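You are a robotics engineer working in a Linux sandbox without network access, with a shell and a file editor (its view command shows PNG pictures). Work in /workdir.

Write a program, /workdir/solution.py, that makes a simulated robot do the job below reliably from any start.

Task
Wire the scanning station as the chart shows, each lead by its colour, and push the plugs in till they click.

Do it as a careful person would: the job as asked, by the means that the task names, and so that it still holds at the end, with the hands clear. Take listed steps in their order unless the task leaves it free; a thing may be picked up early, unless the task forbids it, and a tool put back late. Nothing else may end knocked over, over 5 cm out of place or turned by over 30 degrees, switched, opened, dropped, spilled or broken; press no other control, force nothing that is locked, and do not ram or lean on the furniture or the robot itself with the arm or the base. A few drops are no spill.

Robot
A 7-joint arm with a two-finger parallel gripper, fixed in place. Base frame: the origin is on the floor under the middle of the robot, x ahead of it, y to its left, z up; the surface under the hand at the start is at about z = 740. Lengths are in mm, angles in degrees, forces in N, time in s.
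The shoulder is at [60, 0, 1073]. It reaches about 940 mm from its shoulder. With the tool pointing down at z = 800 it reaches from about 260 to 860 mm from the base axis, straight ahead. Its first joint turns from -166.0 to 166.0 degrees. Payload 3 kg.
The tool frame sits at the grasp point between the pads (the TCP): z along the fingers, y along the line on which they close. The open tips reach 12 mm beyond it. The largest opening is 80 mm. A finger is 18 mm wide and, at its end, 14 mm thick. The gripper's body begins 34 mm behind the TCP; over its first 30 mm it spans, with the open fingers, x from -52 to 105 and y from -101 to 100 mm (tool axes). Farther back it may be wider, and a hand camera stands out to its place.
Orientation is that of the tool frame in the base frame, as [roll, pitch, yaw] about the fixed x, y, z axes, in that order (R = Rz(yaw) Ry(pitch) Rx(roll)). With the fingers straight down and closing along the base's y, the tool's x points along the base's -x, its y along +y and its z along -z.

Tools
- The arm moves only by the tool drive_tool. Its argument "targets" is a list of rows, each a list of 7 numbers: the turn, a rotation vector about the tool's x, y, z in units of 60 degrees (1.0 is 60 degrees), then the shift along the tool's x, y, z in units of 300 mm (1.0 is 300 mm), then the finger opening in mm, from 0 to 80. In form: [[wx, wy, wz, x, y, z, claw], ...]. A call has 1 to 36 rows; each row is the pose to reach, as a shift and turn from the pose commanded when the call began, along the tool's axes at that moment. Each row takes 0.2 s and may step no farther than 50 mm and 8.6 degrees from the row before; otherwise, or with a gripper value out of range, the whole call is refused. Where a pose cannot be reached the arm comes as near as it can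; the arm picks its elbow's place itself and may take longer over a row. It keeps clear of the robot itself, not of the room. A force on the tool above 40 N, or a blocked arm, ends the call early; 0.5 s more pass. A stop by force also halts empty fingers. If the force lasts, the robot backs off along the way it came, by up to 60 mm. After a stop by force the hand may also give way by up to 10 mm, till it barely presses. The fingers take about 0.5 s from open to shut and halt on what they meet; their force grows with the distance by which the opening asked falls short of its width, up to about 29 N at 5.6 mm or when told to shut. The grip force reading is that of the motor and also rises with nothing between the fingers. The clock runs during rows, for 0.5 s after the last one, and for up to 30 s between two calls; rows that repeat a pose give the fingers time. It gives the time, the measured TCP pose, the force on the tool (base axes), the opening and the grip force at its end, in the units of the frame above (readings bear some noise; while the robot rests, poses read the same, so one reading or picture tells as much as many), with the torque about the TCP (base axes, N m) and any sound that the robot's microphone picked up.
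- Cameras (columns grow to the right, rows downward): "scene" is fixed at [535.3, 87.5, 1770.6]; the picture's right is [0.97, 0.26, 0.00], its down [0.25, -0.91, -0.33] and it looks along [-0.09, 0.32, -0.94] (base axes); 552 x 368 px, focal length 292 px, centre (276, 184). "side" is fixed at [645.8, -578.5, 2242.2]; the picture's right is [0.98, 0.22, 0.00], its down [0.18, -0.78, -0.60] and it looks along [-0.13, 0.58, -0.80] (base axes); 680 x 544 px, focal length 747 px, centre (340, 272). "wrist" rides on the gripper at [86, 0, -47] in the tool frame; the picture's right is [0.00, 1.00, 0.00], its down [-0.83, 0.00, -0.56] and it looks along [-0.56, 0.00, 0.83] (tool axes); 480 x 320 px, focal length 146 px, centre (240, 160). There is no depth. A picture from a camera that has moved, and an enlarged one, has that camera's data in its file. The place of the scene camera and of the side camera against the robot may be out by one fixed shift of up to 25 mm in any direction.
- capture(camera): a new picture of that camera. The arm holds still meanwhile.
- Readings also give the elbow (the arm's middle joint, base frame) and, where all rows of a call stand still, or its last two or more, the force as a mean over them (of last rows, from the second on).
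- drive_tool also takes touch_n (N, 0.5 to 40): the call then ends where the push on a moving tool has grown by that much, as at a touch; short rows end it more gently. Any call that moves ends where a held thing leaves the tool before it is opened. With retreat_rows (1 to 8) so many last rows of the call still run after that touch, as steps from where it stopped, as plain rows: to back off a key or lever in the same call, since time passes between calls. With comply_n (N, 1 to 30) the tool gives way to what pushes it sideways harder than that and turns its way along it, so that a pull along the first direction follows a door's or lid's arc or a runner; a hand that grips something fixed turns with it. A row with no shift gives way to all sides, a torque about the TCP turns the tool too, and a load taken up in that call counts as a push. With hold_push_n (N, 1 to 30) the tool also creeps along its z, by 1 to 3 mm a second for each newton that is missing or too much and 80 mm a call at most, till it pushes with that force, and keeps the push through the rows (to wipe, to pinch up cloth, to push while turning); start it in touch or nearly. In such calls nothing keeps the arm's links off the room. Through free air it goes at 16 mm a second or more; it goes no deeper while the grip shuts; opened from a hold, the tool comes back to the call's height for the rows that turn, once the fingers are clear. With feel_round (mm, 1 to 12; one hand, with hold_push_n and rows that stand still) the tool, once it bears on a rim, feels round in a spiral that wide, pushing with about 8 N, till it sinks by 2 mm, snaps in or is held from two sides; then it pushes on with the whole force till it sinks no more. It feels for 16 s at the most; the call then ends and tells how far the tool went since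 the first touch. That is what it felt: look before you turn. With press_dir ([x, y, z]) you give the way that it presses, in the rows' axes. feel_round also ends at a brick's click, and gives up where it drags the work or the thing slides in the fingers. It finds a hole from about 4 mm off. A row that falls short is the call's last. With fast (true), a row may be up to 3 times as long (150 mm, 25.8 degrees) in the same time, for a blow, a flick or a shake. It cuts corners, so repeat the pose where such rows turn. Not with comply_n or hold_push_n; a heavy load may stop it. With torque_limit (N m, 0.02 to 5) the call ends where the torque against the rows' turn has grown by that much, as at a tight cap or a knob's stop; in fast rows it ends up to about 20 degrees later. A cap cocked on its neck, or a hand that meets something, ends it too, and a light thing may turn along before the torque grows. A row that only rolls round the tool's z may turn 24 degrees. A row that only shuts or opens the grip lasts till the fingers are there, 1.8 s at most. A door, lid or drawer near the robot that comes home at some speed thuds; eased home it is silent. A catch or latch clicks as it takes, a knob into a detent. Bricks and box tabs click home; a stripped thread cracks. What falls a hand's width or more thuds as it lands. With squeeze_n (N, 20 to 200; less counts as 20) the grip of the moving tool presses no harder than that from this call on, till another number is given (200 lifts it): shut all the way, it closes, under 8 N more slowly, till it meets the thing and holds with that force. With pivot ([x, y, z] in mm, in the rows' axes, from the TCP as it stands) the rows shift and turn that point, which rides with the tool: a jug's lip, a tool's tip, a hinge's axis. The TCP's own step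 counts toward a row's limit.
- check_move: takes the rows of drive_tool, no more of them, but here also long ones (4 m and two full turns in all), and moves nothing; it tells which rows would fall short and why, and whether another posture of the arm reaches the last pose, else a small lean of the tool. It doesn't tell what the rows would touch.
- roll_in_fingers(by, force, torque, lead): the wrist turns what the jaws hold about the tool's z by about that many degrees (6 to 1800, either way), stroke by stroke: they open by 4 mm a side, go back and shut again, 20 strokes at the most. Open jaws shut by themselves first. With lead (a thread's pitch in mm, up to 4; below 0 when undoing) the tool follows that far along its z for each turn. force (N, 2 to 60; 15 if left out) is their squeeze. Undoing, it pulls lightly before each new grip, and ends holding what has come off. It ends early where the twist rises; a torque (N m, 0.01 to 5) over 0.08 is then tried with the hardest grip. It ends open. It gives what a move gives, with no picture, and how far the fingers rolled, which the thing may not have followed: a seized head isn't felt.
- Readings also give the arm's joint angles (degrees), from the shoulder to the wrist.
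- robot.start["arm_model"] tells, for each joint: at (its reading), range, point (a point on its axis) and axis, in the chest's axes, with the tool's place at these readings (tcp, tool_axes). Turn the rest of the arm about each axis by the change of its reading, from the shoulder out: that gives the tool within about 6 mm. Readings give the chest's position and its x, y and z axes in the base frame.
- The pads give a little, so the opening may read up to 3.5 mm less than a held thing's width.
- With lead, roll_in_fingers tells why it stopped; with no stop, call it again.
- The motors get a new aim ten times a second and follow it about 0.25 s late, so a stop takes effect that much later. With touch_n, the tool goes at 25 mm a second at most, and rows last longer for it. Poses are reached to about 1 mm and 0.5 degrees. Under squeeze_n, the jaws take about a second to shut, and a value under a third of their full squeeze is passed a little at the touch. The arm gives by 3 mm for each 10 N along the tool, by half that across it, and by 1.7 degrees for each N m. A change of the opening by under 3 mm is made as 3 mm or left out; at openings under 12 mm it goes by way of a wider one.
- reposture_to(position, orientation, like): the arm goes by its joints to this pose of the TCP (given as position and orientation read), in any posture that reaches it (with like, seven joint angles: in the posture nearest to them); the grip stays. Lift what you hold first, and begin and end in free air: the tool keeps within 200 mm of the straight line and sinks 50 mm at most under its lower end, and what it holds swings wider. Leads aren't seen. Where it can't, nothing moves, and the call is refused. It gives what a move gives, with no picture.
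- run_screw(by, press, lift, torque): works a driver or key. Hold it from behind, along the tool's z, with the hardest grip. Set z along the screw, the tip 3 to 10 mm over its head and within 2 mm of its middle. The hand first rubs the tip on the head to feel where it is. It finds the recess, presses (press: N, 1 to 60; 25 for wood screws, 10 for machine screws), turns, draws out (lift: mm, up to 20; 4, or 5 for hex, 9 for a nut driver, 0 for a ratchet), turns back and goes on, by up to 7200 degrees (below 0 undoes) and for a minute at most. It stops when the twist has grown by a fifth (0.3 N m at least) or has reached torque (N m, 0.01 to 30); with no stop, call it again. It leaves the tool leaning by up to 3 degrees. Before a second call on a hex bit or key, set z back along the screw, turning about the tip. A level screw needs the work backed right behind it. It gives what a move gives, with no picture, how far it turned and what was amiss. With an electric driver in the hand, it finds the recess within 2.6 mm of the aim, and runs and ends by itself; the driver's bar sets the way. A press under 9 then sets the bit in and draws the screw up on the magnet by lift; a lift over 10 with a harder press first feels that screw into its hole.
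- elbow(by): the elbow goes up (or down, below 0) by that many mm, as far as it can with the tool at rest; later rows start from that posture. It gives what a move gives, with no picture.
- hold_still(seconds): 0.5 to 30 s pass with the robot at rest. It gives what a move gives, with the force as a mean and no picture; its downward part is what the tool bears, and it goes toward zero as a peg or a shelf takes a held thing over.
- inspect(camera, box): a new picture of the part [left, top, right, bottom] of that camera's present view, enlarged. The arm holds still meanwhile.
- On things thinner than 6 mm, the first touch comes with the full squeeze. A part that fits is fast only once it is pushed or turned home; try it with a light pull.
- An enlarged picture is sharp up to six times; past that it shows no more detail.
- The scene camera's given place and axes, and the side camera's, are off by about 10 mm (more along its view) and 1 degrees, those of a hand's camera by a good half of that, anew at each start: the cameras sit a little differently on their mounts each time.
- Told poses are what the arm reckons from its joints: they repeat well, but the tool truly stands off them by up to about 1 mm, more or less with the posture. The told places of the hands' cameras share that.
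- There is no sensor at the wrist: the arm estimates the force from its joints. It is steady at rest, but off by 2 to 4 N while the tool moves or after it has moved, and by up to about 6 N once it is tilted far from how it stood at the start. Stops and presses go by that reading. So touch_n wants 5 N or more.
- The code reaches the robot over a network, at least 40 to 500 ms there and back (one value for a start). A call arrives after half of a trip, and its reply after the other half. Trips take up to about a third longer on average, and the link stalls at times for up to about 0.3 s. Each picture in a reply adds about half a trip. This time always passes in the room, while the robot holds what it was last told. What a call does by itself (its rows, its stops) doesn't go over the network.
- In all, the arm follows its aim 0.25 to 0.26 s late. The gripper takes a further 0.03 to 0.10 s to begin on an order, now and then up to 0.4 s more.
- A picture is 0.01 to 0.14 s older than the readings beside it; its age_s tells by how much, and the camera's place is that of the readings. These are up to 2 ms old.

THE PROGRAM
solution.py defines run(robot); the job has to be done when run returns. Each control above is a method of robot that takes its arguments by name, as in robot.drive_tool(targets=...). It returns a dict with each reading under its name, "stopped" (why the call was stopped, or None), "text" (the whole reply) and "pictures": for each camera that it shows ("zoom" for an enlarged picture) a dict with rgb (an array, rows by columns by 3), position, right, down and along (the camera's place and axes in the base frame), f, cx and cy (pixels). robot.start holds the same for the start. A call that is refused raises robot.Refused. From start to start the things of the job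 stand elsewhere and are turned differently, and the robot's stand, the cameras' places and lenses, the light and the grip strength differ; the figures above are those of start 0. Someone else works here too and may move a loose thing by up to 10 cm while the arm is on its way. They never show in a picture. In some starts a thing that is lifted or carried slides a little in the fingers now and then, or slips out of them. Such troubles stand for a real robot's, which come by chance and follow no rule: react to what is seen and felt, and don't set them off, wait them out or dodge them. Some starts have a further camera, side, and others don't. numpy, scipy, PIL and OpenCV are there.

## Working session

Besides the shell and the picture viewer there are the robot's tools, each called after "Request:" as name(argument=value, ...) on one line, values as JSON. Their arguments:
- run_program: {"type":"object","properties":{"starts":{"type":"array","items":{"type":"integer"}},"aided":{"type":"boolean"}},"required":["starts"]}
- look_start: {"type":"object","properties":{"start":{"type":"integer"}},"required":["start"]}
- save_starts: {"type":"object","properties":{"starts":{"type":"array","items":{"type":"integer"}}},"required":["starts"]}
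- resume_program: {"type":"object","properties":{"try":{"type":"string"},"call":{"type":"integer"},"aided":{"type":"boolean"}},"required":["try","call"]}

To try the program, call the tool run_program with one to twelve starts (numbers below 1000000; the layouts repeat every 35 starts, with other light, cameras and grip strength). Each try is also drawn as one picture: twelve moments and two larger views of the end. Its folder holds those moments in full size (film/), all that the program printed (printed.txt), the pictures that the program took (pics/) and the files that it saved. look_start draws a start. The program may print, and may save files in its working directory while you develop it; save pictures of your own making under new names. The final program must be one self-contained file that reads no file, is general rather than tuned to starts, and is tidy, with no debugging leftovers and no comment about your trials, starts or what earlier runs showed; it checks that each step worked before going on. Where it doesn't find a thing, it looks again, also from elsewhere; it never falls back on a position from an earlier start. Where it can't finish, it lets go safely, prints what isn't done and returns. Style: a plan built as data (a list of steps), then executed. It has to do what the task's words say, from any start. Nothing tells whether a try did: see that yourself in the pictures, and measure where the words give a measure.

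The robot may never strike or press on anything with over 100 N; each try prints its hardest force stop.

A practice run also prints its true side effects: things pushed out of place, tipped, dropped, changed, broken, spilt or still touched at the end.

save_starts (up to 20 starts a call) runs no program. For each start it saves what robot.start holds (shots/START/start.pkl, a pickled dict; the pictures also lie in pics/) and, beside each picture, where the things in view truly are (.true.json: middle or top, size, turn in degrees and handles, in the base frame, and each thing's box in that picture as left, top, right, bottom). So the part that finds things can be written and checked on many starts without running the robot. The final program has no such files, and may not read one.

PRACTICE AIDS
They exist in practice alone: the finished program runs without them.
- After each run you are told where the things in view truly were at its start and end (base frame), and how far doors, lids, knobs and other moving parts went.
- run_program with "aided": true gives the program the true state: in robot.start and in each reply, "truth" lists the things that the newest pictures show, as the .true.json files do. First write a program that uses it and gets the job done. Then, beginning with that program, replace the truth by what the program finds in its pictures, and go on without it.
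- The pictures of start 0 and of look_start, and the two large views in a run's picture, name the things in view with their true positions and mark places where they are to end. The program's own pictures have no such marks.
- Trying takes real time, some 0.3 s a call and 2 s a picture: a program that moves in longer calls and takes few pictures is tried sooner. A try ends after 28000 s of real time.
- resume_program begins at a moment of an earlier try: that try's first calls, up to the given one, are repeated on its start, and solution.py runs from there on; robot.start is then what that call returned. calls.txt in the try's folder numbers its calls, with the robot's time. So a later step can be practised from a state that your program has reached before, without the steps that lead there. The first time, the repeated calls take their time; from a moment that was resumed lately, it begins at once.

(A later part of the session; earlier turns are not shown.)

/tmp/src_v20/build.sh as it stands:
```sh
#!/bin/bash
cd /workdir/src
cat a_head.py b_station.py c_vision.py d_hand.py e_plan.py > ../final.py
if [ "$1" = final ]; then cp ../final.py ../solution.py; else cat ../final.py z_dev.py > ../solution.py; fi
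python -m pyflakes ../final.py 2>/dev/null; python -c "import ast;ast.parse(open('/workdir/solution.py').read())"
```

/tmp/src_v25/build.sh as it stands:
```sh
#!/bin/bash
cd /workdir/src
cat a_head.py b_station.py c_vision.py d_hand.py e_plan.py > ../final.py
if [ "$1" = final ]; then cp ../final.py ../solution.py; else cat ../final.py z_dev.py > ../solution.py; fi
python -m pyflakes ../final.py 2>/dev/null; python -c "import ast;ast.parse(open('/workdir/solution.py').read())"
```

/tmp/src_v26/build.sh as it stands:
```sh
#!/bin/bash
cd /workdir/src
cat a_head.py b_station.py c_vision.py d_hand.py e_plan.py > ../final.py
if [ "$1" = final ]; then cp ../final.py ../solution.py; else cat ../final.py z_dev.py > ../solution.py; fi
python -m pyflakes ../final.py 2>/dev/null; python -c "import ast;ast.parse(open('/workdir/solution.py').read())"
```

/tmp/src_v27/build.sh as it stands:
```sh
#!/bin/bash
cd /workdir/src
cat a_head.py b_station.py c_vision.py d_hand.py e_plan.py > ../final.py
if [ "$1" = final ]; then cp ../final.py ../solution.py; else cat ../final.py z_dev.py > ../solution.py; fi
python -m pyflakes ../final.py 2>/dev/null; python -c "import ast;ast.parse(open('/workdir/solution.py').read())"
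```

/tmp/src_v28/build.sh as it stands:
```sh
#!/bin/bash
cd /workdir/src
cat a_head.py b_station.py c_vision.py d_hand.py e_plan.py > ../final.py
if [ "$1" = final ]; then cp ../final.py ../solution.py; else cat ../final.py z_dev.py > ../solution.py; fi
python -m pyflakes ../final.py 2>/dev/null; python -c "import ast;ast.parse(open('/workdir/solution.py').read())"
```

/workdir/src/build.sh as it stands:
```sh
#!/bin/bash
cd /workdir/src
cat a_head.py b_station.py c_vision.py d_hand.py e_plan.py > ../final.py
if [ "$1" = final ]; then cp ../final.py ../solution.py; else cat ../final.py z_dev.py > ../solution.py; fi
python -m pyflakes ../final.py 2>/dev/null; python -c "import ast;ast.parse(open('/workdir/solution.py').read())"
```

```bash
cd /workdir; src/build.sh final; awk 'length>120{print FILENAME": "FNR": "length}' solution.py; python - <<'E'
import ast,re
s=open('/workdir/solution.py').read(); t=ast.parse(s)
names=[n.name for n in ast.walk(t) if isinstance(n,(ast.FunctionDef,ast.ClassDef))]+[x.id for n in t.body if isinstance(n,ast.Assign) for g in n.targets for x in ast.walk(g) if isinstance(x,ast.Name)]
print('unused:',[n for n in names if len(re.findall(r'\b'+n+r'\b',s))<2])
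E
grep -n "#" solution.py | grep -v "# -----" | cut -c1-150; sed -n '/^def measure_station/,/^# -----/p' solution.py
```

```text
unused: ['run']
20:Socket = namedtuple("Socket", "y hole framed")      # framed: a light plate on a dark device
56:STRETCH = 710.0             # shoulder to wrist, with the elbow still a little bent
291:        between = np.minimum(np.roll(match, 8, 1), np.roll(match, -8, 1))      # an edge matches all along
395:Plug = namedtuple("Plug", "colour position axes on_side")      # x of the axes points to the tip
584:            if colour == "black":       # a cord is darker than a shadow
714:Grip = namedtuple("Grip", "position heading lean opening slide")   # slide: come down so far behind
805:        self.held = None            # the plug between the fingers, in the tool's frame
980:            push(4)         # ease off, or the hand springs forward as it opens
1006:Park = namedtuple("Park", "colour side beyond")             # side: 1 left, -1 right
1009:# Blue and black have the longest way to go and would end under the other cords, so they wait
1010:# at the ends of the bench and come last, along a lane in front of what is plugged in by then.
1026:LINE_UP = ("blue", "red", "green", "yellow", "black")      # from left to right, as the plan needs them
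1033:        self.filled = {}            # socket: colour
1034:        self.settled = set()        # leads that are not shifted for the sake of others
1036:        self.current = False        # whether nothing was touched since the survey
1037:        self.taken = None           # the latest plug taken up, as it lay
def measure_station(arm):
    """Look at the sockets from several sides; tell whether they are where the frame says."""
    views = []
    for y, heading, distance, height, lean in [
            (-26, 0, 130, 210, 0), (-26, 40, 110, 160, 0), (-26, 0, 80, 140, 0), (-26, -40, 110, 160, 0),
            (-26, 0, 90, 120, 22), (-270, 0, 90, 170, 0), (150, 0, 90, 170, 0), (290, 0, 90, 170, 0)]:
        arm.travel(arm.within_reach(vec(0, y, height) - toward(heading) * distance, heading, lean), heading, lean)
        names = [name for name, socket in SOCKETS.items() if abs(socket.y - y) < 125]
        corners = np.concatenate([box_corners(socket_place(name), vec(0, 28, 28)) for name in names])
        views.append((arm.look(corners), names))
        if len(views) <= 2 and fit_station(arm, views, 22, 0.6) < 3:
            return False
    fit_station(arm, views, 16, 0.7)
    return fit_station(arm, views, 8, 0.8) >= 0.65 * sum(len(names) for _, names in views)


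def face_row(arm, facing, distance):
    """Look one way, and turn to whatever shows of the row: (share that matches, origin, heading)."""
    arm.frame, arm.origin, arm.mount = np.eye(3), UP * BENCH_LEVEL, np.zeros(6)
    arm.travel(arm.target * [1, 1, 0] + UP * max(arm.target[2], 270), arm.heading)
    for _ in range(3):
        arm.travel(toward(facing) * distance + UP * 270, facing)
        share, origin, heading = find_row(arm.look())
        if not 0.3 < share < 0.85 or abs(wrap(bearing(origin) - facing)) < 8:
            break
        facing = bearing(origin)
    return share, origin, heading


def find_station(arm):
    """Find the row of sockets, looking round if need be, and make the station's frame the arm's."""
    share, origin, _ = find_row(View(arm.robot.start["pictures"]["wrist"], arm))
    first = bearing(origin if share > 0.3 else arm.position)
    for needed, change, distance in itertools.product((0.68, 0.5), (0, -35, 35), (470, 400, 540)):
        try:
            share, origin, heading = face_row(arm, first + change, distance)
            if share > needed:
                arm.frame, arm.origin = turn(UP * heading), origin + UP * BENCH_LEVEL
                if measure_station(arm):
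                    return
        except Setback as setback:
            print(f"Looking again: {setback}.")
            arm.bend_elbow()
    raise Setback("the row of sockets was not found")

# ---------------------------------------------------------------- seeing the leads
```

Request:
run_program(starts=[327,328,329,330,331,332,333,334,335,336,337,338])

```text
start 327: the program ran to its end; ended at 1280 s after 653 calls; force stops 0; side effects: none; picture: runs/043_start327/film.png
truly, at the start (base frame, mm): red lead middle [365.0, 398.0, 744.0]; red plug middle [403.0, 512.0, 746.0], turned -36.0 degrees; red plug middle [462.0, 470.0, 746.0], turned -36.0 degrees; black lead middle [619.0, 167.0, 745.0]; black plug middle [682.0, 276.0, 746.0], turned -56.0 degrees; black plug middle [722.0, 217.0, 746.0], turned -56.0 degrees; green lead middle [399.0, 296.0, 743.0]; green plug middle [469.0, 396.0, 747.0], turned -53.0 degrees; green plug middle [513.0, 338.0, 746.0], turned -53.0 degrees; yellow lead middle [496.0, 155.0, 742.0]; yellow plug middle [544.0, 269.0, 747.0], turned -40.0 degrees; yellow plug middle [599.0, 223.0, 747.0], turned -40.0 degrees; blue lead middle [124.0, 486.0, 741.0]; blue plug middle [209.0, 573.0, 747.0], turned -62.0 degrees; blue plug middle [244.0, 510.0, 747.0], turned -62.0 degrees
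truly, at the end (base frame, mm): red lead middle [337.0, 506.0, 759.0]; red plug middle [381.0, 621.0, 782.0], turned -45.0 degrees; red plug middle [443.0, 559.0, 782.0], turned -45.0 degrees; black lead middle [433.0, 409.0, 761.0]; black plug middle [481.0, 521.0, 782.0], turned -45.0 degrees; black plug middle [534.0, 468.0, 783.0], turned -45.0 degrees; green lead middle [380.0, 480.0, 763.0]; green plug middle [335.0, 667.0, 782.0], turned -45.0 degrees; green plug middle [571.0, 431.0, 782.0], turned -45.0 degrees; yellow lead middle [637.0, 219.0, 756.0]; yellow plug middle [609.0, 396.0, 782.0], turned -45.0 degrees; yellow plug middle [812.0, 193.0, 782.0], turned -45.0 degrees; blue lead middle [612.0, 232.0, 760.0]; blue plug middle [646.0, 359.0, 782.0], turned -45.0 degrees; blue plug middle [725.0, 280.0, 782.0], turned -45.0 degrees
Trying again: something kept the fingers from the green plug.
All ten plugs are home.

start 328: the program ran to its end; ended at 946 s after 429 calls; force stops 0; side effects: none; picture: runs/043_start328/film.png
truly, at the start (base frame, mm): red lead middle [261.0, 472.0, 743.0]; red plug middle [329.0, 573.0, 746.0], turned -51.0 degrees; red plug middle [372.0, 515.0, 746.0], turned -53.0 degrees; black lead middle [658.0, 92.0, 743.0]; black plug middle [724.0, 193.0, 746.0], turned -50.0 degrees; black plug middle [770.0, 138.0, 746.0], turned -50.0 degrees; green lead middle [398.0, 310.0, 743.0]; green plug middle [430.0, 427.0, 746.0], turned -33.0 degrees; green plug middle [490.0, 389.0, 746.0], turned -33.0 degrees; yellow lead middle [591.0, 200.0, 743.0]; yellow plug middle [636.0, 315.0, 747.0], turned -38.0 degrees; yellow plug middle [693.0, 271.0, 747.0], turned -39.0 degrees; blue lead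 middle [163.0, 543.0, 743.0]; blue plug middle [218.0, 649.0, 747.0], turned -42.0 degrees; blue plug middle [272.0, 602.0, 747.0], turned -47.0 degrees
truly, at the end (base frame, mm): red lead middle [333.0, 510.0, 759.0]; red plug middle [381.0, 621.0, 782.0], turned -45.0 degrees; red plug middle [443.0, 559.0, 782.0], turned -45.0 degrees; black lead middle [421.0, 422.0, 762.0]; black plug middle [481.0, 521.0, 783.0], turned -45.0 degrees; black plug middle [534.0, 468.0, 783.0], turned -45.0 degrees; green lead middle [379.0, 481.0, 763.0]; green plug middle [335.0, 667.0, 782.0], turned -45.0 degrees; green plug middle [570.0, 431.0, 782.0], turned -46.0 degrees; yellow lead middle [637.0, 219.0, 757.0]; yellow plug middle [609.0, 395.0, 782.0], turned -45.0 degrees; yellow plug middle [812.0, 193.0, 782.0], turned -46.0 degrees; blue lead middle [613.0, 231.0, 760.0]; blue plug middle [646.0, 359.0, 782.0], turned -45.0 degrees; blue plug middle [725.0, 280.0, 782.0], turned -45.0 degrees
All ten plugs are home.

start 329: the program ran to its end; ended at 814 s after 451 calls; force stops 0; side effects: none; picture: runs/043_start329/film.png
truly, at the start (base frame, mm): red lead middle [405.0, 378.0, 743.0]; red plug middle [386.0, 498.0, 746.0], turned -9.0 degrees; red plug middle [458.0, 487.0, 746.0], turned -9.0 degrees; black lead middle [749.0, 34.0, 743.0]; black plug middle [724.0, 152.0, 746.0], turned -6.0 degrees; black plug middle [796.0, 145.0, 746.0], turned -6.0 degrees; green lead middle [542.0, 320.0, 743.0]; green plug middle [589.0, 432.0, 746.0], turned -40.0 degrees; green plug middle [644.0, 385.0, 746.0], turned -40.0 degrees; yellow lead middle [652.0, 156.0, 743.0]; yellow plug middle [660.0, 292.0, 747.0], turned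 -18.0 degrees; yellow plug middle [729.0, 269.0, 747.0], turned -18.0 degrees; blue lead middle [188.0, 624.0, 743.0]; blue plug middle [270.0, 715.0, 747.0], turned -59.0 degrees; blue plug middle [307.0, 654.0, 747.0], turned -59.0 degrees
truly, at the end (base frame, mm): red lead middle [372.0, 542.0, 759.0]; red plug middle [416.0, 657.0, 782.0], turned -45.0 degrees; red plug middle [478.0, 594.0, 782.0], turned -45.0 degrees; black lead middle [457.0, 457.0, 762.0]; black plug middle [516.0, 556.0, 782.0], turned -45.0 degrees; black plug middle [569.0, 503.0, 783.0], turned -45.0 degrees; green lead middle [416.0, 515.0, 763.0]; green plug middle [370.0, 702.0, 782.0], turned -45.0 degrees; green plug middle [606.0, 466.0, 782.0], turned -46.0 degrees; yellow lead middle [664.0, 247.0, 759.0]; yellow plug middle [645.0, 431.0, 782.0], turned -45.0 degrees; yellow plug middle [847.0, 228.0, 782.0], turned -46.0 degrees; blue lead middle [646.0, 267.0, 762.0]; blue plug middle [681.0, 394.0, 783.0], turned -45.0 degrees; blue plug middle [761.0, 315.0, 782.0], turned -45.0 degrees
Trying again: the hand had no room to take the green plug.
All ten plugs are home.

start 330: the program ran to its end; ended at 944 s after 501 calls; force stops 0; side effects: none; picture: runs/043_start330/film.png
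truly, at the start (base frame, mm): red lead middle [197.0, 519.0, 743.0]; red plug middle [294.0, 591.0, 746.0], turned -71.0 degrees; red plug middle [318.0, 523.0, 746.0], turned -71.0 degrees; black lead middle [556.0, 92.0, 742.0]; black plug middle [627.0, 190.0, 746.0], turned -53.0 degrees; black plug middle [670.0, 132.0, 746.0], turned -53.0 degrees; green lead middle [450.0, 308.0, 743.0]; green plug middle [457.0, 430.0, 746.0], turned -21.0 degrees; green plug middle [531.0, 403.0, 747.0], turned -25.0 degrees; yellow lead middle [504.0, 274.0, 744.0]; yellow plug middle [590.0, 363.0, 747.0], turned -62.0 degrees; yellow plug middle [624.0, 299.0, 747.0], turned -61.0 degrees; blue lead middle [114.0, 615.0, 743.0]; blue plug middle [153.0, 730.0, 747.0], turned -36.0 degrees; blue plug middle [212.0, 688.0, 747.0], turned -36.0 degrees
truly, at the end (base frame, mm): red lead middle [266.0, 578.0, 759.0]; red plug middle [310.0, 692.0, 782.0], turned -45.0 degrees; red plug middle [372.0, 630.0, 782.0], turned -45.0 degrees; black lead middle [351.0, 492.0, 761.0]; black plug middle [411.0, 592.0, 782.0], turned -45.0 degrees; black plug middle [464.0, 539.0, 783.0], turned -45.0 degrees; green lead middle [309.0, 551.0, 763.0]; green plug middle [264.0, 738.0, 782.0], turned -45.0 degrees; green plug middle [500.0, 502.0, 782.0], turned -46.0 degrees; yellow lead middle [567.0, 289.0, 756.0]; yellow plug middle [539.0, 466.0, 782.0], turned -45.0 degrees; yellow plug middle [741.0, 263.0, 782.0], turned -45.0 degrees; blue lead middle [542.0, 302.0, 760.0]; blue plug middle [575.0, 429.0, 782.0], turned -45.0 degrees; blue plug middle [655.0, 350.0, 782.0], turned -45.0 degrees
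All ten plugs are home.

start 331: the program ran to its end; ended at 786 s after 420 calls; force stops 0; side effects: none; picture: runs/043_start331/film.png
truly, at the start (base frame, mm): red lead middle [290.0, 473.0, 743.0]; red plug middle [336.0, 585.0, 746.0], turned -40.0 degrees; red plug middle [391.0, 539.0, 746.0], turned -40.0 degrees; black lead middle [649.0, 102.0, 743.0]; black plug middle [721.0, 198.0, 746.0], turned -54.0 degrees; black plug middle [763.0, 140.0, 746.0], turned -54.0 degrees; green lead middle [448.0, 398.0, 743.0]; green plug middle [558.0, 450.0, 746.0], turned -82.0 degrees; green plug middle [568.0, 379.0, 746.0], turned -82.0 degrees; yellow lead middle [526.0, 216.0, 743.0]; yellow plug middle [586.0, 324.0, 747.0], turned -46.0 degrees; yellow plug middle [636.0, 272.0, 747.0], turned -46.0 degrees; blue lead middle [201.0, 548.0, 743.0]; blue plug middle [233.0, 666.0, 747.0], turned -32.0 degrees; blue plug middle [294.0, 628.0, 747.0], turned -32.0 degrees
truly, at the end (base frame, mm): red lead middle [332.0, 582.0, 759.0]; red plug middle [381.0, 692.0, 782.0], turned -45.0 degrees; red plug middle [443.0, 630.0, 782.0], turned -45.0 degrees; black lead middle [421.0, 493.0, 761.0]; black plug middle [481.0, 592.0, 782.0], turned -45.0 degrees; black plug middle [534.0, 539.0, 782.0], turned -45.0 degrees; green lead middle [379.0, 551.0, 762.0]; green plug middle [335.0, 738.0, 782.0], turned -45.0 degrees; green plug middle [571.0, 502.0, 782.0], turned -46.0 degrees; yellow lead middle [638.0, 289.0, 756.0]; yellow plug middle [609.0, 466.0, 782.0], turned -45.0 degrees; yellow plug middle [812.0, 263.0, 782.0], turned -45.0 degrees; blue lead middle [612.0, 302.0, 760.0]; blue plug middle [646.0, 429.0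, 782.0], turned -45.0 degrees; blue plug middle [725.0, 350.0, 782.0], turned -45.0 degrees
All ten plugs are home.

start 332: the program ran to its end; ended at 1037 s after 530 calls; force stops 0; side effects: none; picture: runs/043_start332/film.png
truly, at the start (base frame, mm): red lead middle [209.0, 400.0, 741.0]; red plug middle [245.0, 515.0, 746.0], turned -35.0 degrees; red plug middle [304.0, 474.0, 746.0], turned -35.0 degrees; black lead middle [572.0, 197.0, 743.0]; black plug middle [642.0, 295.0, 746.0], turned -53.0 degrees; black plug middle [686.0, 237.0, 746.0], turned -53.0 degrees; green lead middle [401.0, 369.0, 743.0]; green plug middle [441.0, 500.0, 746.0], turned -33.0 degrees; green plug middle [502.0, 461.0, 746.0], turned -33.0 degrees; yellow lead middle [355.0, 312.0, 743.0]; yellow plug middle [446.0, 396.0, 747.0], turned -64.0 degrees; yellow plug middle [477.0, 331.0, 747.0], turned -64.0 degrees; blue lead middle [137.0, 600.0, 743.0]; blue plug middle [154.0, 721.0, 747.0], turned -25.0 degrees; blue plug middle [219.0, 690.0, 747.0], turned -25.0 degrees
truly, at the end (base frame, mm): red lead middle [224.0, 619.0, 760.0]; red plug middle [275.0, 727.0, 782.0], turned -45.0 degrees; red plug middle [337.0, 665.0, 782.0], turned -45.0 degrees; black lead middle [315.0, 528.0, 761.0]; black plug middle [375.0, 627.0, 782.0], turned -45.0 degrees; black plug middle [428.0, 574.0, 782.0], turned -45.0 degrees; green lead middle [271.0, 576.0, 761.0]; green plug middle [229.0, 773.0, 782.0], turned -44.0 degrees; green plug middle [464.0, 537.0, 782.0], turned -46.0 degrees; yellow lead middle [532.0, 324.0, 756.0]; yellow plug middle [503.0, 502.0, 782.0], turned -45.0 degrees; yellow plug middle [706.0, 299.0, 782.0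], turned -45.0 degrees; blue lead middle [506.0, 337.0, 760.0]; blue plug middle [540.0, 465.0, 782.0], turned -45.0 degrees; blue plug middle [619.0, 386.0, 782.0], turned -45.0 degrees
All ten plugs are home.

start 333: the program ran to its end; ended at 782 s after 421 calls; force stops 0; side effects: none; picture: runs/043_start333/film.png
truly, at the start (base frame, mm): red lead middle [209.0, 490.0, 743.0]; red plug middle [286.0, 583.0, 746.0], turned -57.0 degrees; red plug middle [325.0, 522.0, 746.0], turned -57.0 degrees; black lead middle [622.0, 168.0, 744.0]; black plug middle [692.0, 266.0, 746.0], turned -49.0 degrees; black plug middle [729.0, 218.0, 746.0], turned -50.0 degrees; green lead middle [362.0, 385.0, 743.0]; green plug middle [430.0, 485.0, 746.0], turned -51.0 degrees; green plug middle [475.0, 429.0, 746.0], turned -51.0 degrees; yellow lead middle [523.0, 213.0, 743.0]; yellow plug middle [541.0, 335.0, 747.0], turned -25.0 degrees; yellow plug middle [606.0, 304.0, 747.0], turned -25.0 degrees; blue lead middle [79.0, 709.0, 743.0]; blue plug middle [186.0, 768.0, 747.0], turned -78.0 degrees; blue plug middle [201.0, 698.0, 747.0], turned -78.0 degrees
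truly, at the end (base frame, mm): red lead middle [263.0, 581.0, 760.0]; red plug middle [310.0, 692.0, 782.0], turned -45.0 degrees; red plug middle [372.0, 630.0, 783.0], turned -45.0 degrees; black lead middle [351.0, 492.0, 762.0]; black plug middle [411.0, 592.0, 782.0], turned -45.0 degrees; black plug middle [464.0, 539.0, 783.0], turned -45.0 degrees; green lead middle [309.0, 551.0, 763.0]; green plug middle [264.0, 738.0, 782.0], turned -45.0 degrees; green plug middle [500.0, 502.0, 782.0], turned -46.0 degrees; yellow lead middle [567.0, 290.0, 756.0]; yellow plug middle [539.0, 466.0, 782.0], turned -45.0 degrees; yellow plug middle [741.0, 263.0, 782.0], turned -45.0 degrees; blue lead middle [542.0, 302.0, 760.0]; blue plug middle [575.0, 430.0, 782.0], turned -45.0 degrees; blue plug middle [654.0, 350.0, 782.0], turned -45.0 degrees
All ten plugs are home.

start 334: the program ran to its end; ended at 895 s after 502 calls; force stops 0; side effects: none; picture: runs/043_start334/film.png
truly, at the start (base frame, mm): red lead middle [414.0, 373.0, 743.0]; red plug middle [473.0, 478.0, 746.0], turned -47.0 degrees; red plug middle [522.0, 426.0, 746.0], turned -47.0 degrees; black lead middle [676.0, 56.0, 744.0]; black plug middle [745.0, 157.0, 746.0], turned -49.0 degrees; black plug middle [787.0, 99.0, 746.0], turned -54.0 degrees; green lead middle [527.0, 215.0, 744.0]; green plug middle [559.0, 329.0, 746.0], turned -29.0 degrees; green plug middle [621.0, 294.0, 746.0], turned -32.0 degrees; yellow lead middle [583.0, 128.0, 743.0]; yellow plug middle [644.0, 238.0, 748.0], turned -47.0 degrees; yellow plug middle [691.0, 182.0, 747.0], turned -45.0 degrees; blue lead middle [211.0, 544.0, 743.0]; blue plug middle [279.0, 645.0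, 747.0], turned -51.0 degrees; blue plug middle [324.0, 590.0, 747.0], turned -51.0 degrees
truly, at the end (base frame, mm): red lead middle [373.0, 471.0, 760.0]; red plug middle [416.0, 586.0, 782.0], turned -45.0 degrees; red plug middle [478.0, 524.0, 783.0], turned -45.0 degrees; black lead middle [456.0, 387.0, 762.0]; black plug middle [517.0, 485.0, 782.0], turned -45.0 degrees; black plug middle [570.0, 432.0, 783.0], turned -45.0 degrees; green lead middle [415.0, 444.0, 763.0]; green plug middle [371.0, 631.0, 782.0], turned -43.0 degrees; green plug middle [606.0, 396.0, 782.0], turned -46.0 degrees; yellow lead middle [674.0, 182.0, 756.0]; yellow plug middle [645.0, 360.0, 782.0], turned -45.0 degrees; yellow plug middle [847.0, 157.0, 782.0], turned -45.0 degrees; blue lead middle [646.0, 197.0, 760.0]; blue plug middle [681.0, 323.0, 782.0], turned -45.0 degrees; blue plug middle [761.0, 244.0, 782.0], turned -45.0 degrees
All ten plugs are home.

start 335: the program ran to its end; ended at 1030 s after 502 calls; force stops 0; side effects: none; picture: runs/043_start335/film.png
truly, at the start (base frame, mm): red lead middle [235.0, 508.0, 743.0]; red plug middle [324.0, 589.0, 746.0], turned -65.0 degrees; red plug middle [354.0, 524.0, 746.0], turned -65.0 degrees; black lead middle [671.0, 118.0, 743.0]; black plug middle [761.0, 199.0, 746.0], turned -65.0 degrees; black plug middle [791.0, 133.0, 746.0], turned -65.0 degrees; green lead middle [356.0, 329.0, 744.0]; green plug middle [437.0, 424.0, 746.0], turned -58.0 degrees; green plug middle [465.0, 360.0, 746.0], turned -51.0 degrees; yellow lead middle [484.0, 235.0, 744.0]; yellow plug middle [589.0, 302.0, 747.0], turned -71.0 degrees; yellow plug middle [607.0, 233.0, 747.0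], turned -76.0 degrees; blue lead middle [141.0, 604.0, 743.0]; blue plug middle [194.0, 714.0, 747.0], turned -43.0 degrees; blue plug middle [247.0, 665.0, 747.0], turned -43.0 degrees
truly, at the end (base frame, mm): red lead middle [302.0, 542.0, 759.0]; red plug middle [346.0, 657.0, 782.0], turned -45.0 degrees; red plug middle [408.0, 594.0, 782.0], turned -45.0 degrees; black lead middle [386.0, 457.0, 762.0]; black plug middle [446.0, 556.0, 783.0], turned -45.0 degrees; black plug middle [499.0, 503.0, 783.0], turned -45.0 degrees; green lead middle [345.0, 515.0, 763.0]; green plug middle [299.0, 702.0, 782.0], turned -44.0 degrees; green plug middle [535.0, 466.0, 782.0], turned -47.0 degrees; yellow lead middle [604.0, 251.0, 756.0]; yellow plug middle [574.0, 431.0, 782.0], turned -45.0 degrees; yellow plug middle [776.0, 228.0, 782.0], turned -46.0 degrees; blue lead middle [576.0, 267.0, 761.0]; blue plug middle [611.0, 394.0, 782.0], turned -45.0 degrees; blue plug middle [690.0, 315.0, 782.0], turned -45.0 degrees
All ten plugs are home.

start 336: the program ran to its end; ended at 1134 s after 580 calls; force stops 0; side effects: none; picture: runs/043_start336/film.png
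truly, at the start (base frame, mm): red lead middle [266.0, 442.0, 744.0]; red plug middle [292.0, 561.0, 746.0], turned -30.0 degrees; red plug middle [355.0, 524.0, 747.0], turned -27.0 degrees; black lead middle [534.0, 182.0, 744.0]; black plug middle [628.0, 260.0, 747.0], turned -67.0 degrees; black plug middle [654.0, 189.0, 746.0], turned -69.0 degrees; green lead middle [302.0, 432.0, 743.0]; green plug middle [409.0, 490.0, 746.0], turned -78.0 degrees; green plug middle [423.0, 419.0, 746.0], turned -78.0 degrees; yellow lead middle [491.0, 247.0, 744.0]; yellow plug middle [506.0, 369.0, 747.0], turned -23.0 degrees; yellow plug middle [572.0, 341.0, 747.0], turned -22.0 degrees; blue lead middle [132.0, 492.0, 742.0]; blue plug middle [131.0, 614.0, 747.0], turned -17.0 degrees; blue plug middle [200.0, 593.0, 747.0], turned -17.0 degrees
truly, at the end (base frame, mm): red lead middle [264.0, 579.0, 759.0]; red plug middle [310.0, 692.0, 782.0], turned -45.0 degrees; red plug middle [372.0, 630.0, 782.0], turned -45.0 degrees; black lead middle [350.0, 493.0, 760.0]; black plug middle [411.0, 592.0, 782.0], turned -45.0 degrees; black plug middle [464.0, 539.0, 782.0], turned -45.0 degrees; green lead middle [308.0, 551.0, 762.0]; green plug middle [264.0, 738.0, 782.0], turned -44.0 degrees; green plug middle [500.0, 502.0, 782.0], turned -46.0 degrees; yellow lead middle [568.0, 289.0, 756.0]; yellow plug middle [539.0, 466.0, 782.0], turned -45.0 degrees; yellow plug middle [741.0, 263.0, 782.0], turned -45.0 degrees; blue lead middle [542.0, 302.0, 760.0]; blue plug middle [575.0, 429.0, 783.0], turned -45.0 degrees; blue plug middle [654.0, 350.0, 782.0], turned -45.0 degrees
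Trying again: the hand had no room to take the yellow plug.
All ten plugs are home.

start 337: the program ran to its end; ended at 941 s after 506 calls; force stops 0; side effects: none; picture: runs/043_start337/film.png
truly, at the start (base frame, mm): red lead middle [297.0, 504.0, 743.0]; red plug middle [368.0, 602.0, 746.0], turned -53.0 degrees; red plug middle [411.0, 544.0, 746.0], turned -53.0 degrees; black lead middle [640.0, 231.0, 743.0]; black plug middle [698.0, 337.0, 746.0], turned -46.0 degrees; black plug middle [748.0, 285.0, 746.0], turned -46.0 degrees; green lead middle [443.0, 367.0, 744.0]; green plug middle [456.0, 489.0, 746.0], turned -23.0 degrees; green plug middle [523.0, 460.0, 746.0], turned -26.0 degrees; yellow lead middle [452.0, 334.0, 743.0]; yellow plug middle [551.0, 407.0, 748.0], turned -67.0 degrees; yellow plug middle [579.0, 341.0, 747.0], turned -72.0 degrees; blue lead middle [191.0, 596.0, 743.0]; blue plug middle [272.0, 687.0, 747.0], turned -59.0 degrees; blue plug middle [310.0, 626.0, 747.0], turned -59.0 degrees
truly, at the end (base frame, mm): red lead middle [337.0, 578.0, 759.0]; red plug middle [381.0, 692.0, 782.0], turned -45.0 degrees; red plug middle [443.0, 630.0, 782.0], turned -45.0 degrees; black lead middle [421.0, 493.0, 761.0]; black plug middle [481.0, 592.0, 782.0], turned -45.0 degrees; black plug middle [534.0, 539.0, 782.0], turned -45.0 degrees; green lead middle [380.0, 552.0, 762.0]; green plug middle [335.0, 738.0, 782.0], turned -45.0 degrees; green plug middle [571.0, 502.0, 782.0], turned -46.0 degrees; yellow lead middle [639.0, 288.0, 756.0]; yellow plug middle [609.0, 466.0, 782.0], turned -45.0 degrees; yellow plug middle [812.0, 263.0, 782.0], turned -45.0 degrees; blue lead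 middle [612.0, 302.0, 760.0]; blue plug middle [646.0, 429.0, 782.0], turned -45.0 degrees; blue plug middle [725.0, 350.0, 782.0], turned -45.0 degrees
All ten plugs are home.

start 338: the program ran to its end; ended at 820 s after 447 calls; force stops 0; side effects: none; picture: runs/043_start338/film.png
truly, at the start (base frame, mm): red lead middle [311.0, 505.0, 743.0]; red plug middle [344.0, 621.0, 746.0], turned -33.0 degrees; red plug middle [404.0, 582.0, 746.0], turned -33.0 degrees; black lead middle [618.0, 76.0, 742.0]; black plug middle [649.0, 196.0, 747.0], turned -31.0 degrees; black plug middle [710.0, 152.0, 746.0], turned -32.0 degrees; green lead middle [481.0, 391.0, 743.0]; green plug middle [540.0, 497.0, 746.0], turned -46.0 degrees; green plug middle [590.0, 445.0, 746.0], turned -46.0 degrees; yellow lead middle [615.0, 201.0, 743.0]; yellow plug middle [626.0, 323.0, 747.0], turned -22.0 degrees; yellow plug middle [693.0, 296.0, 747.0], turned -22.0 degrees; blue lead middle [186.0, 669.0, 743.0]; blue plug middle [251.0, 772.0, 747.0], turned -49.0 degrees; blue plug middle [298.0, 718.0, 747.0], turned -49.0 degrees
truly, at the end (base frame, mm): red lead middle [337.0, 577.0, 759.0]; red plug middle [381.0, 692.0, 782.0], turned -45.0 degrees; red plug middle [443.0, 630.0, 782.0], turned -45.0 degrees; black lead middle [421.0, 493.0, 761.0]; black plug middle [481.0, 592.0, 782.0], turned -45.0 degrees; black plug middle [534.0, 539.0, 782.0], turned -45.0 degrees; green lead middle [380.0, 551.0, 763.0]; green plug middle [335.0, 737.0, 782.0], turned -44.0 degrees; green plug middle [570.0, 502.0, 782.0], turned -46.0 degrees; yellow lead middle [638.0, 289.0, 756.0]; yellow plug middle [609.0, 466.0, 782.0],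 turned -45.0 degrees; yellow plug middle [812.0, 263.0, 782.0], turned -45.0 degrees; blue lead middle [612.0, 302.0, 760.0]; blue plug middle [646.0, 429.0, 782.0], turned -45.0 degrees; blue plug middle [725.0, 350.0, 782.0], turned -45.0 degrees
Trying again: the hand had no room to take the green plug.
All ten plugs are home.
```

```bash
cd /workdir; cp solution.py /tmp/final_v28.py; cat > /tmp/chk.py <<'E'
import numpy as np,sys
Y=np.array([269.1,180.9,127.1,52.1,334.2,0,-52,-338.8,-104,-216.1]); tip=np.array([10,10,10,10,9,9,13,13,13,13])
for l in sys.stdin:
    s,*t=l.split(); P=np.array(t,float).reshape(-1,2); x=P@[.7071,.7071]-tip/2; y=P@[-.7071,.7071]-Y
    print(s,'across %.1f'%abs(y-np.median(y)).max(),'depth %.1f'%abs(x-np.median(x)).max(),end=' | ')
E
python /tmp/chk.py <<'E'
327 381 621 443 559 481 521 534 468 335 667 571 431 609 396 812 193 646 359 725 280
328 381 621 443 559 481 521 534 468 335 667 570 431 609 395 812 193 646 359 725 280
329 416 657 478 594 516 556 569 503 370 702 606 466 645 431 847 228 681 394 761 315
330 310 692 372 630 411 592 464 539 264 738 500 502 539 466 741 263 575 429 655 350
331 381 692 443 630 481 592 534 539 335 738 571 502 609 466 812 263 646 429 725 350
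332 275 727 337 665 375 627 428 574 229 773 464 537 503 502 706 299 540 465 619 386
333 310 692 372 630 411 592 464 539 264 738 500 502 539 466 741 263 575 430 654 350
334 416 586 478 524 517 485 570 432 371 631 606 396 645 360 847 157 681 323 761 244
335 346 657 408 594 446 556 499 503 299 702 535 466 574 431 776 228 611 394 690 315
336 310 692 372 630 411 592 464 539 264 738 500 502 539 466 741 263 575 429 654 350
337 381 692 443 630 481 592 534 539 335 738 571 502 609 466 812 263 646 429 725 350
338 381 692 443 630 481 592 534 539 335 737 570 502 609 466 812 263 646 429 725 350
E
```

```text
327 across 0.6 depth 0.5 | 328 across 0.6 depth 0.6 | 329 across 0.5 depth 0.8 | 330 across 0.6 depth 0.6 | 331 across 0.5 depth 0.5 | 332 across 0.6 depth 0.5 | 333 across 0.6 depth 0.6 | 334 across 1.0 depth 0.6 | 335 across 0.5 depth 0.7 | 336 across 0.6 depth 0.5 | 337 across 0.5 depth 0.5 | 338 across 1.0 depth 0.1 | 
```

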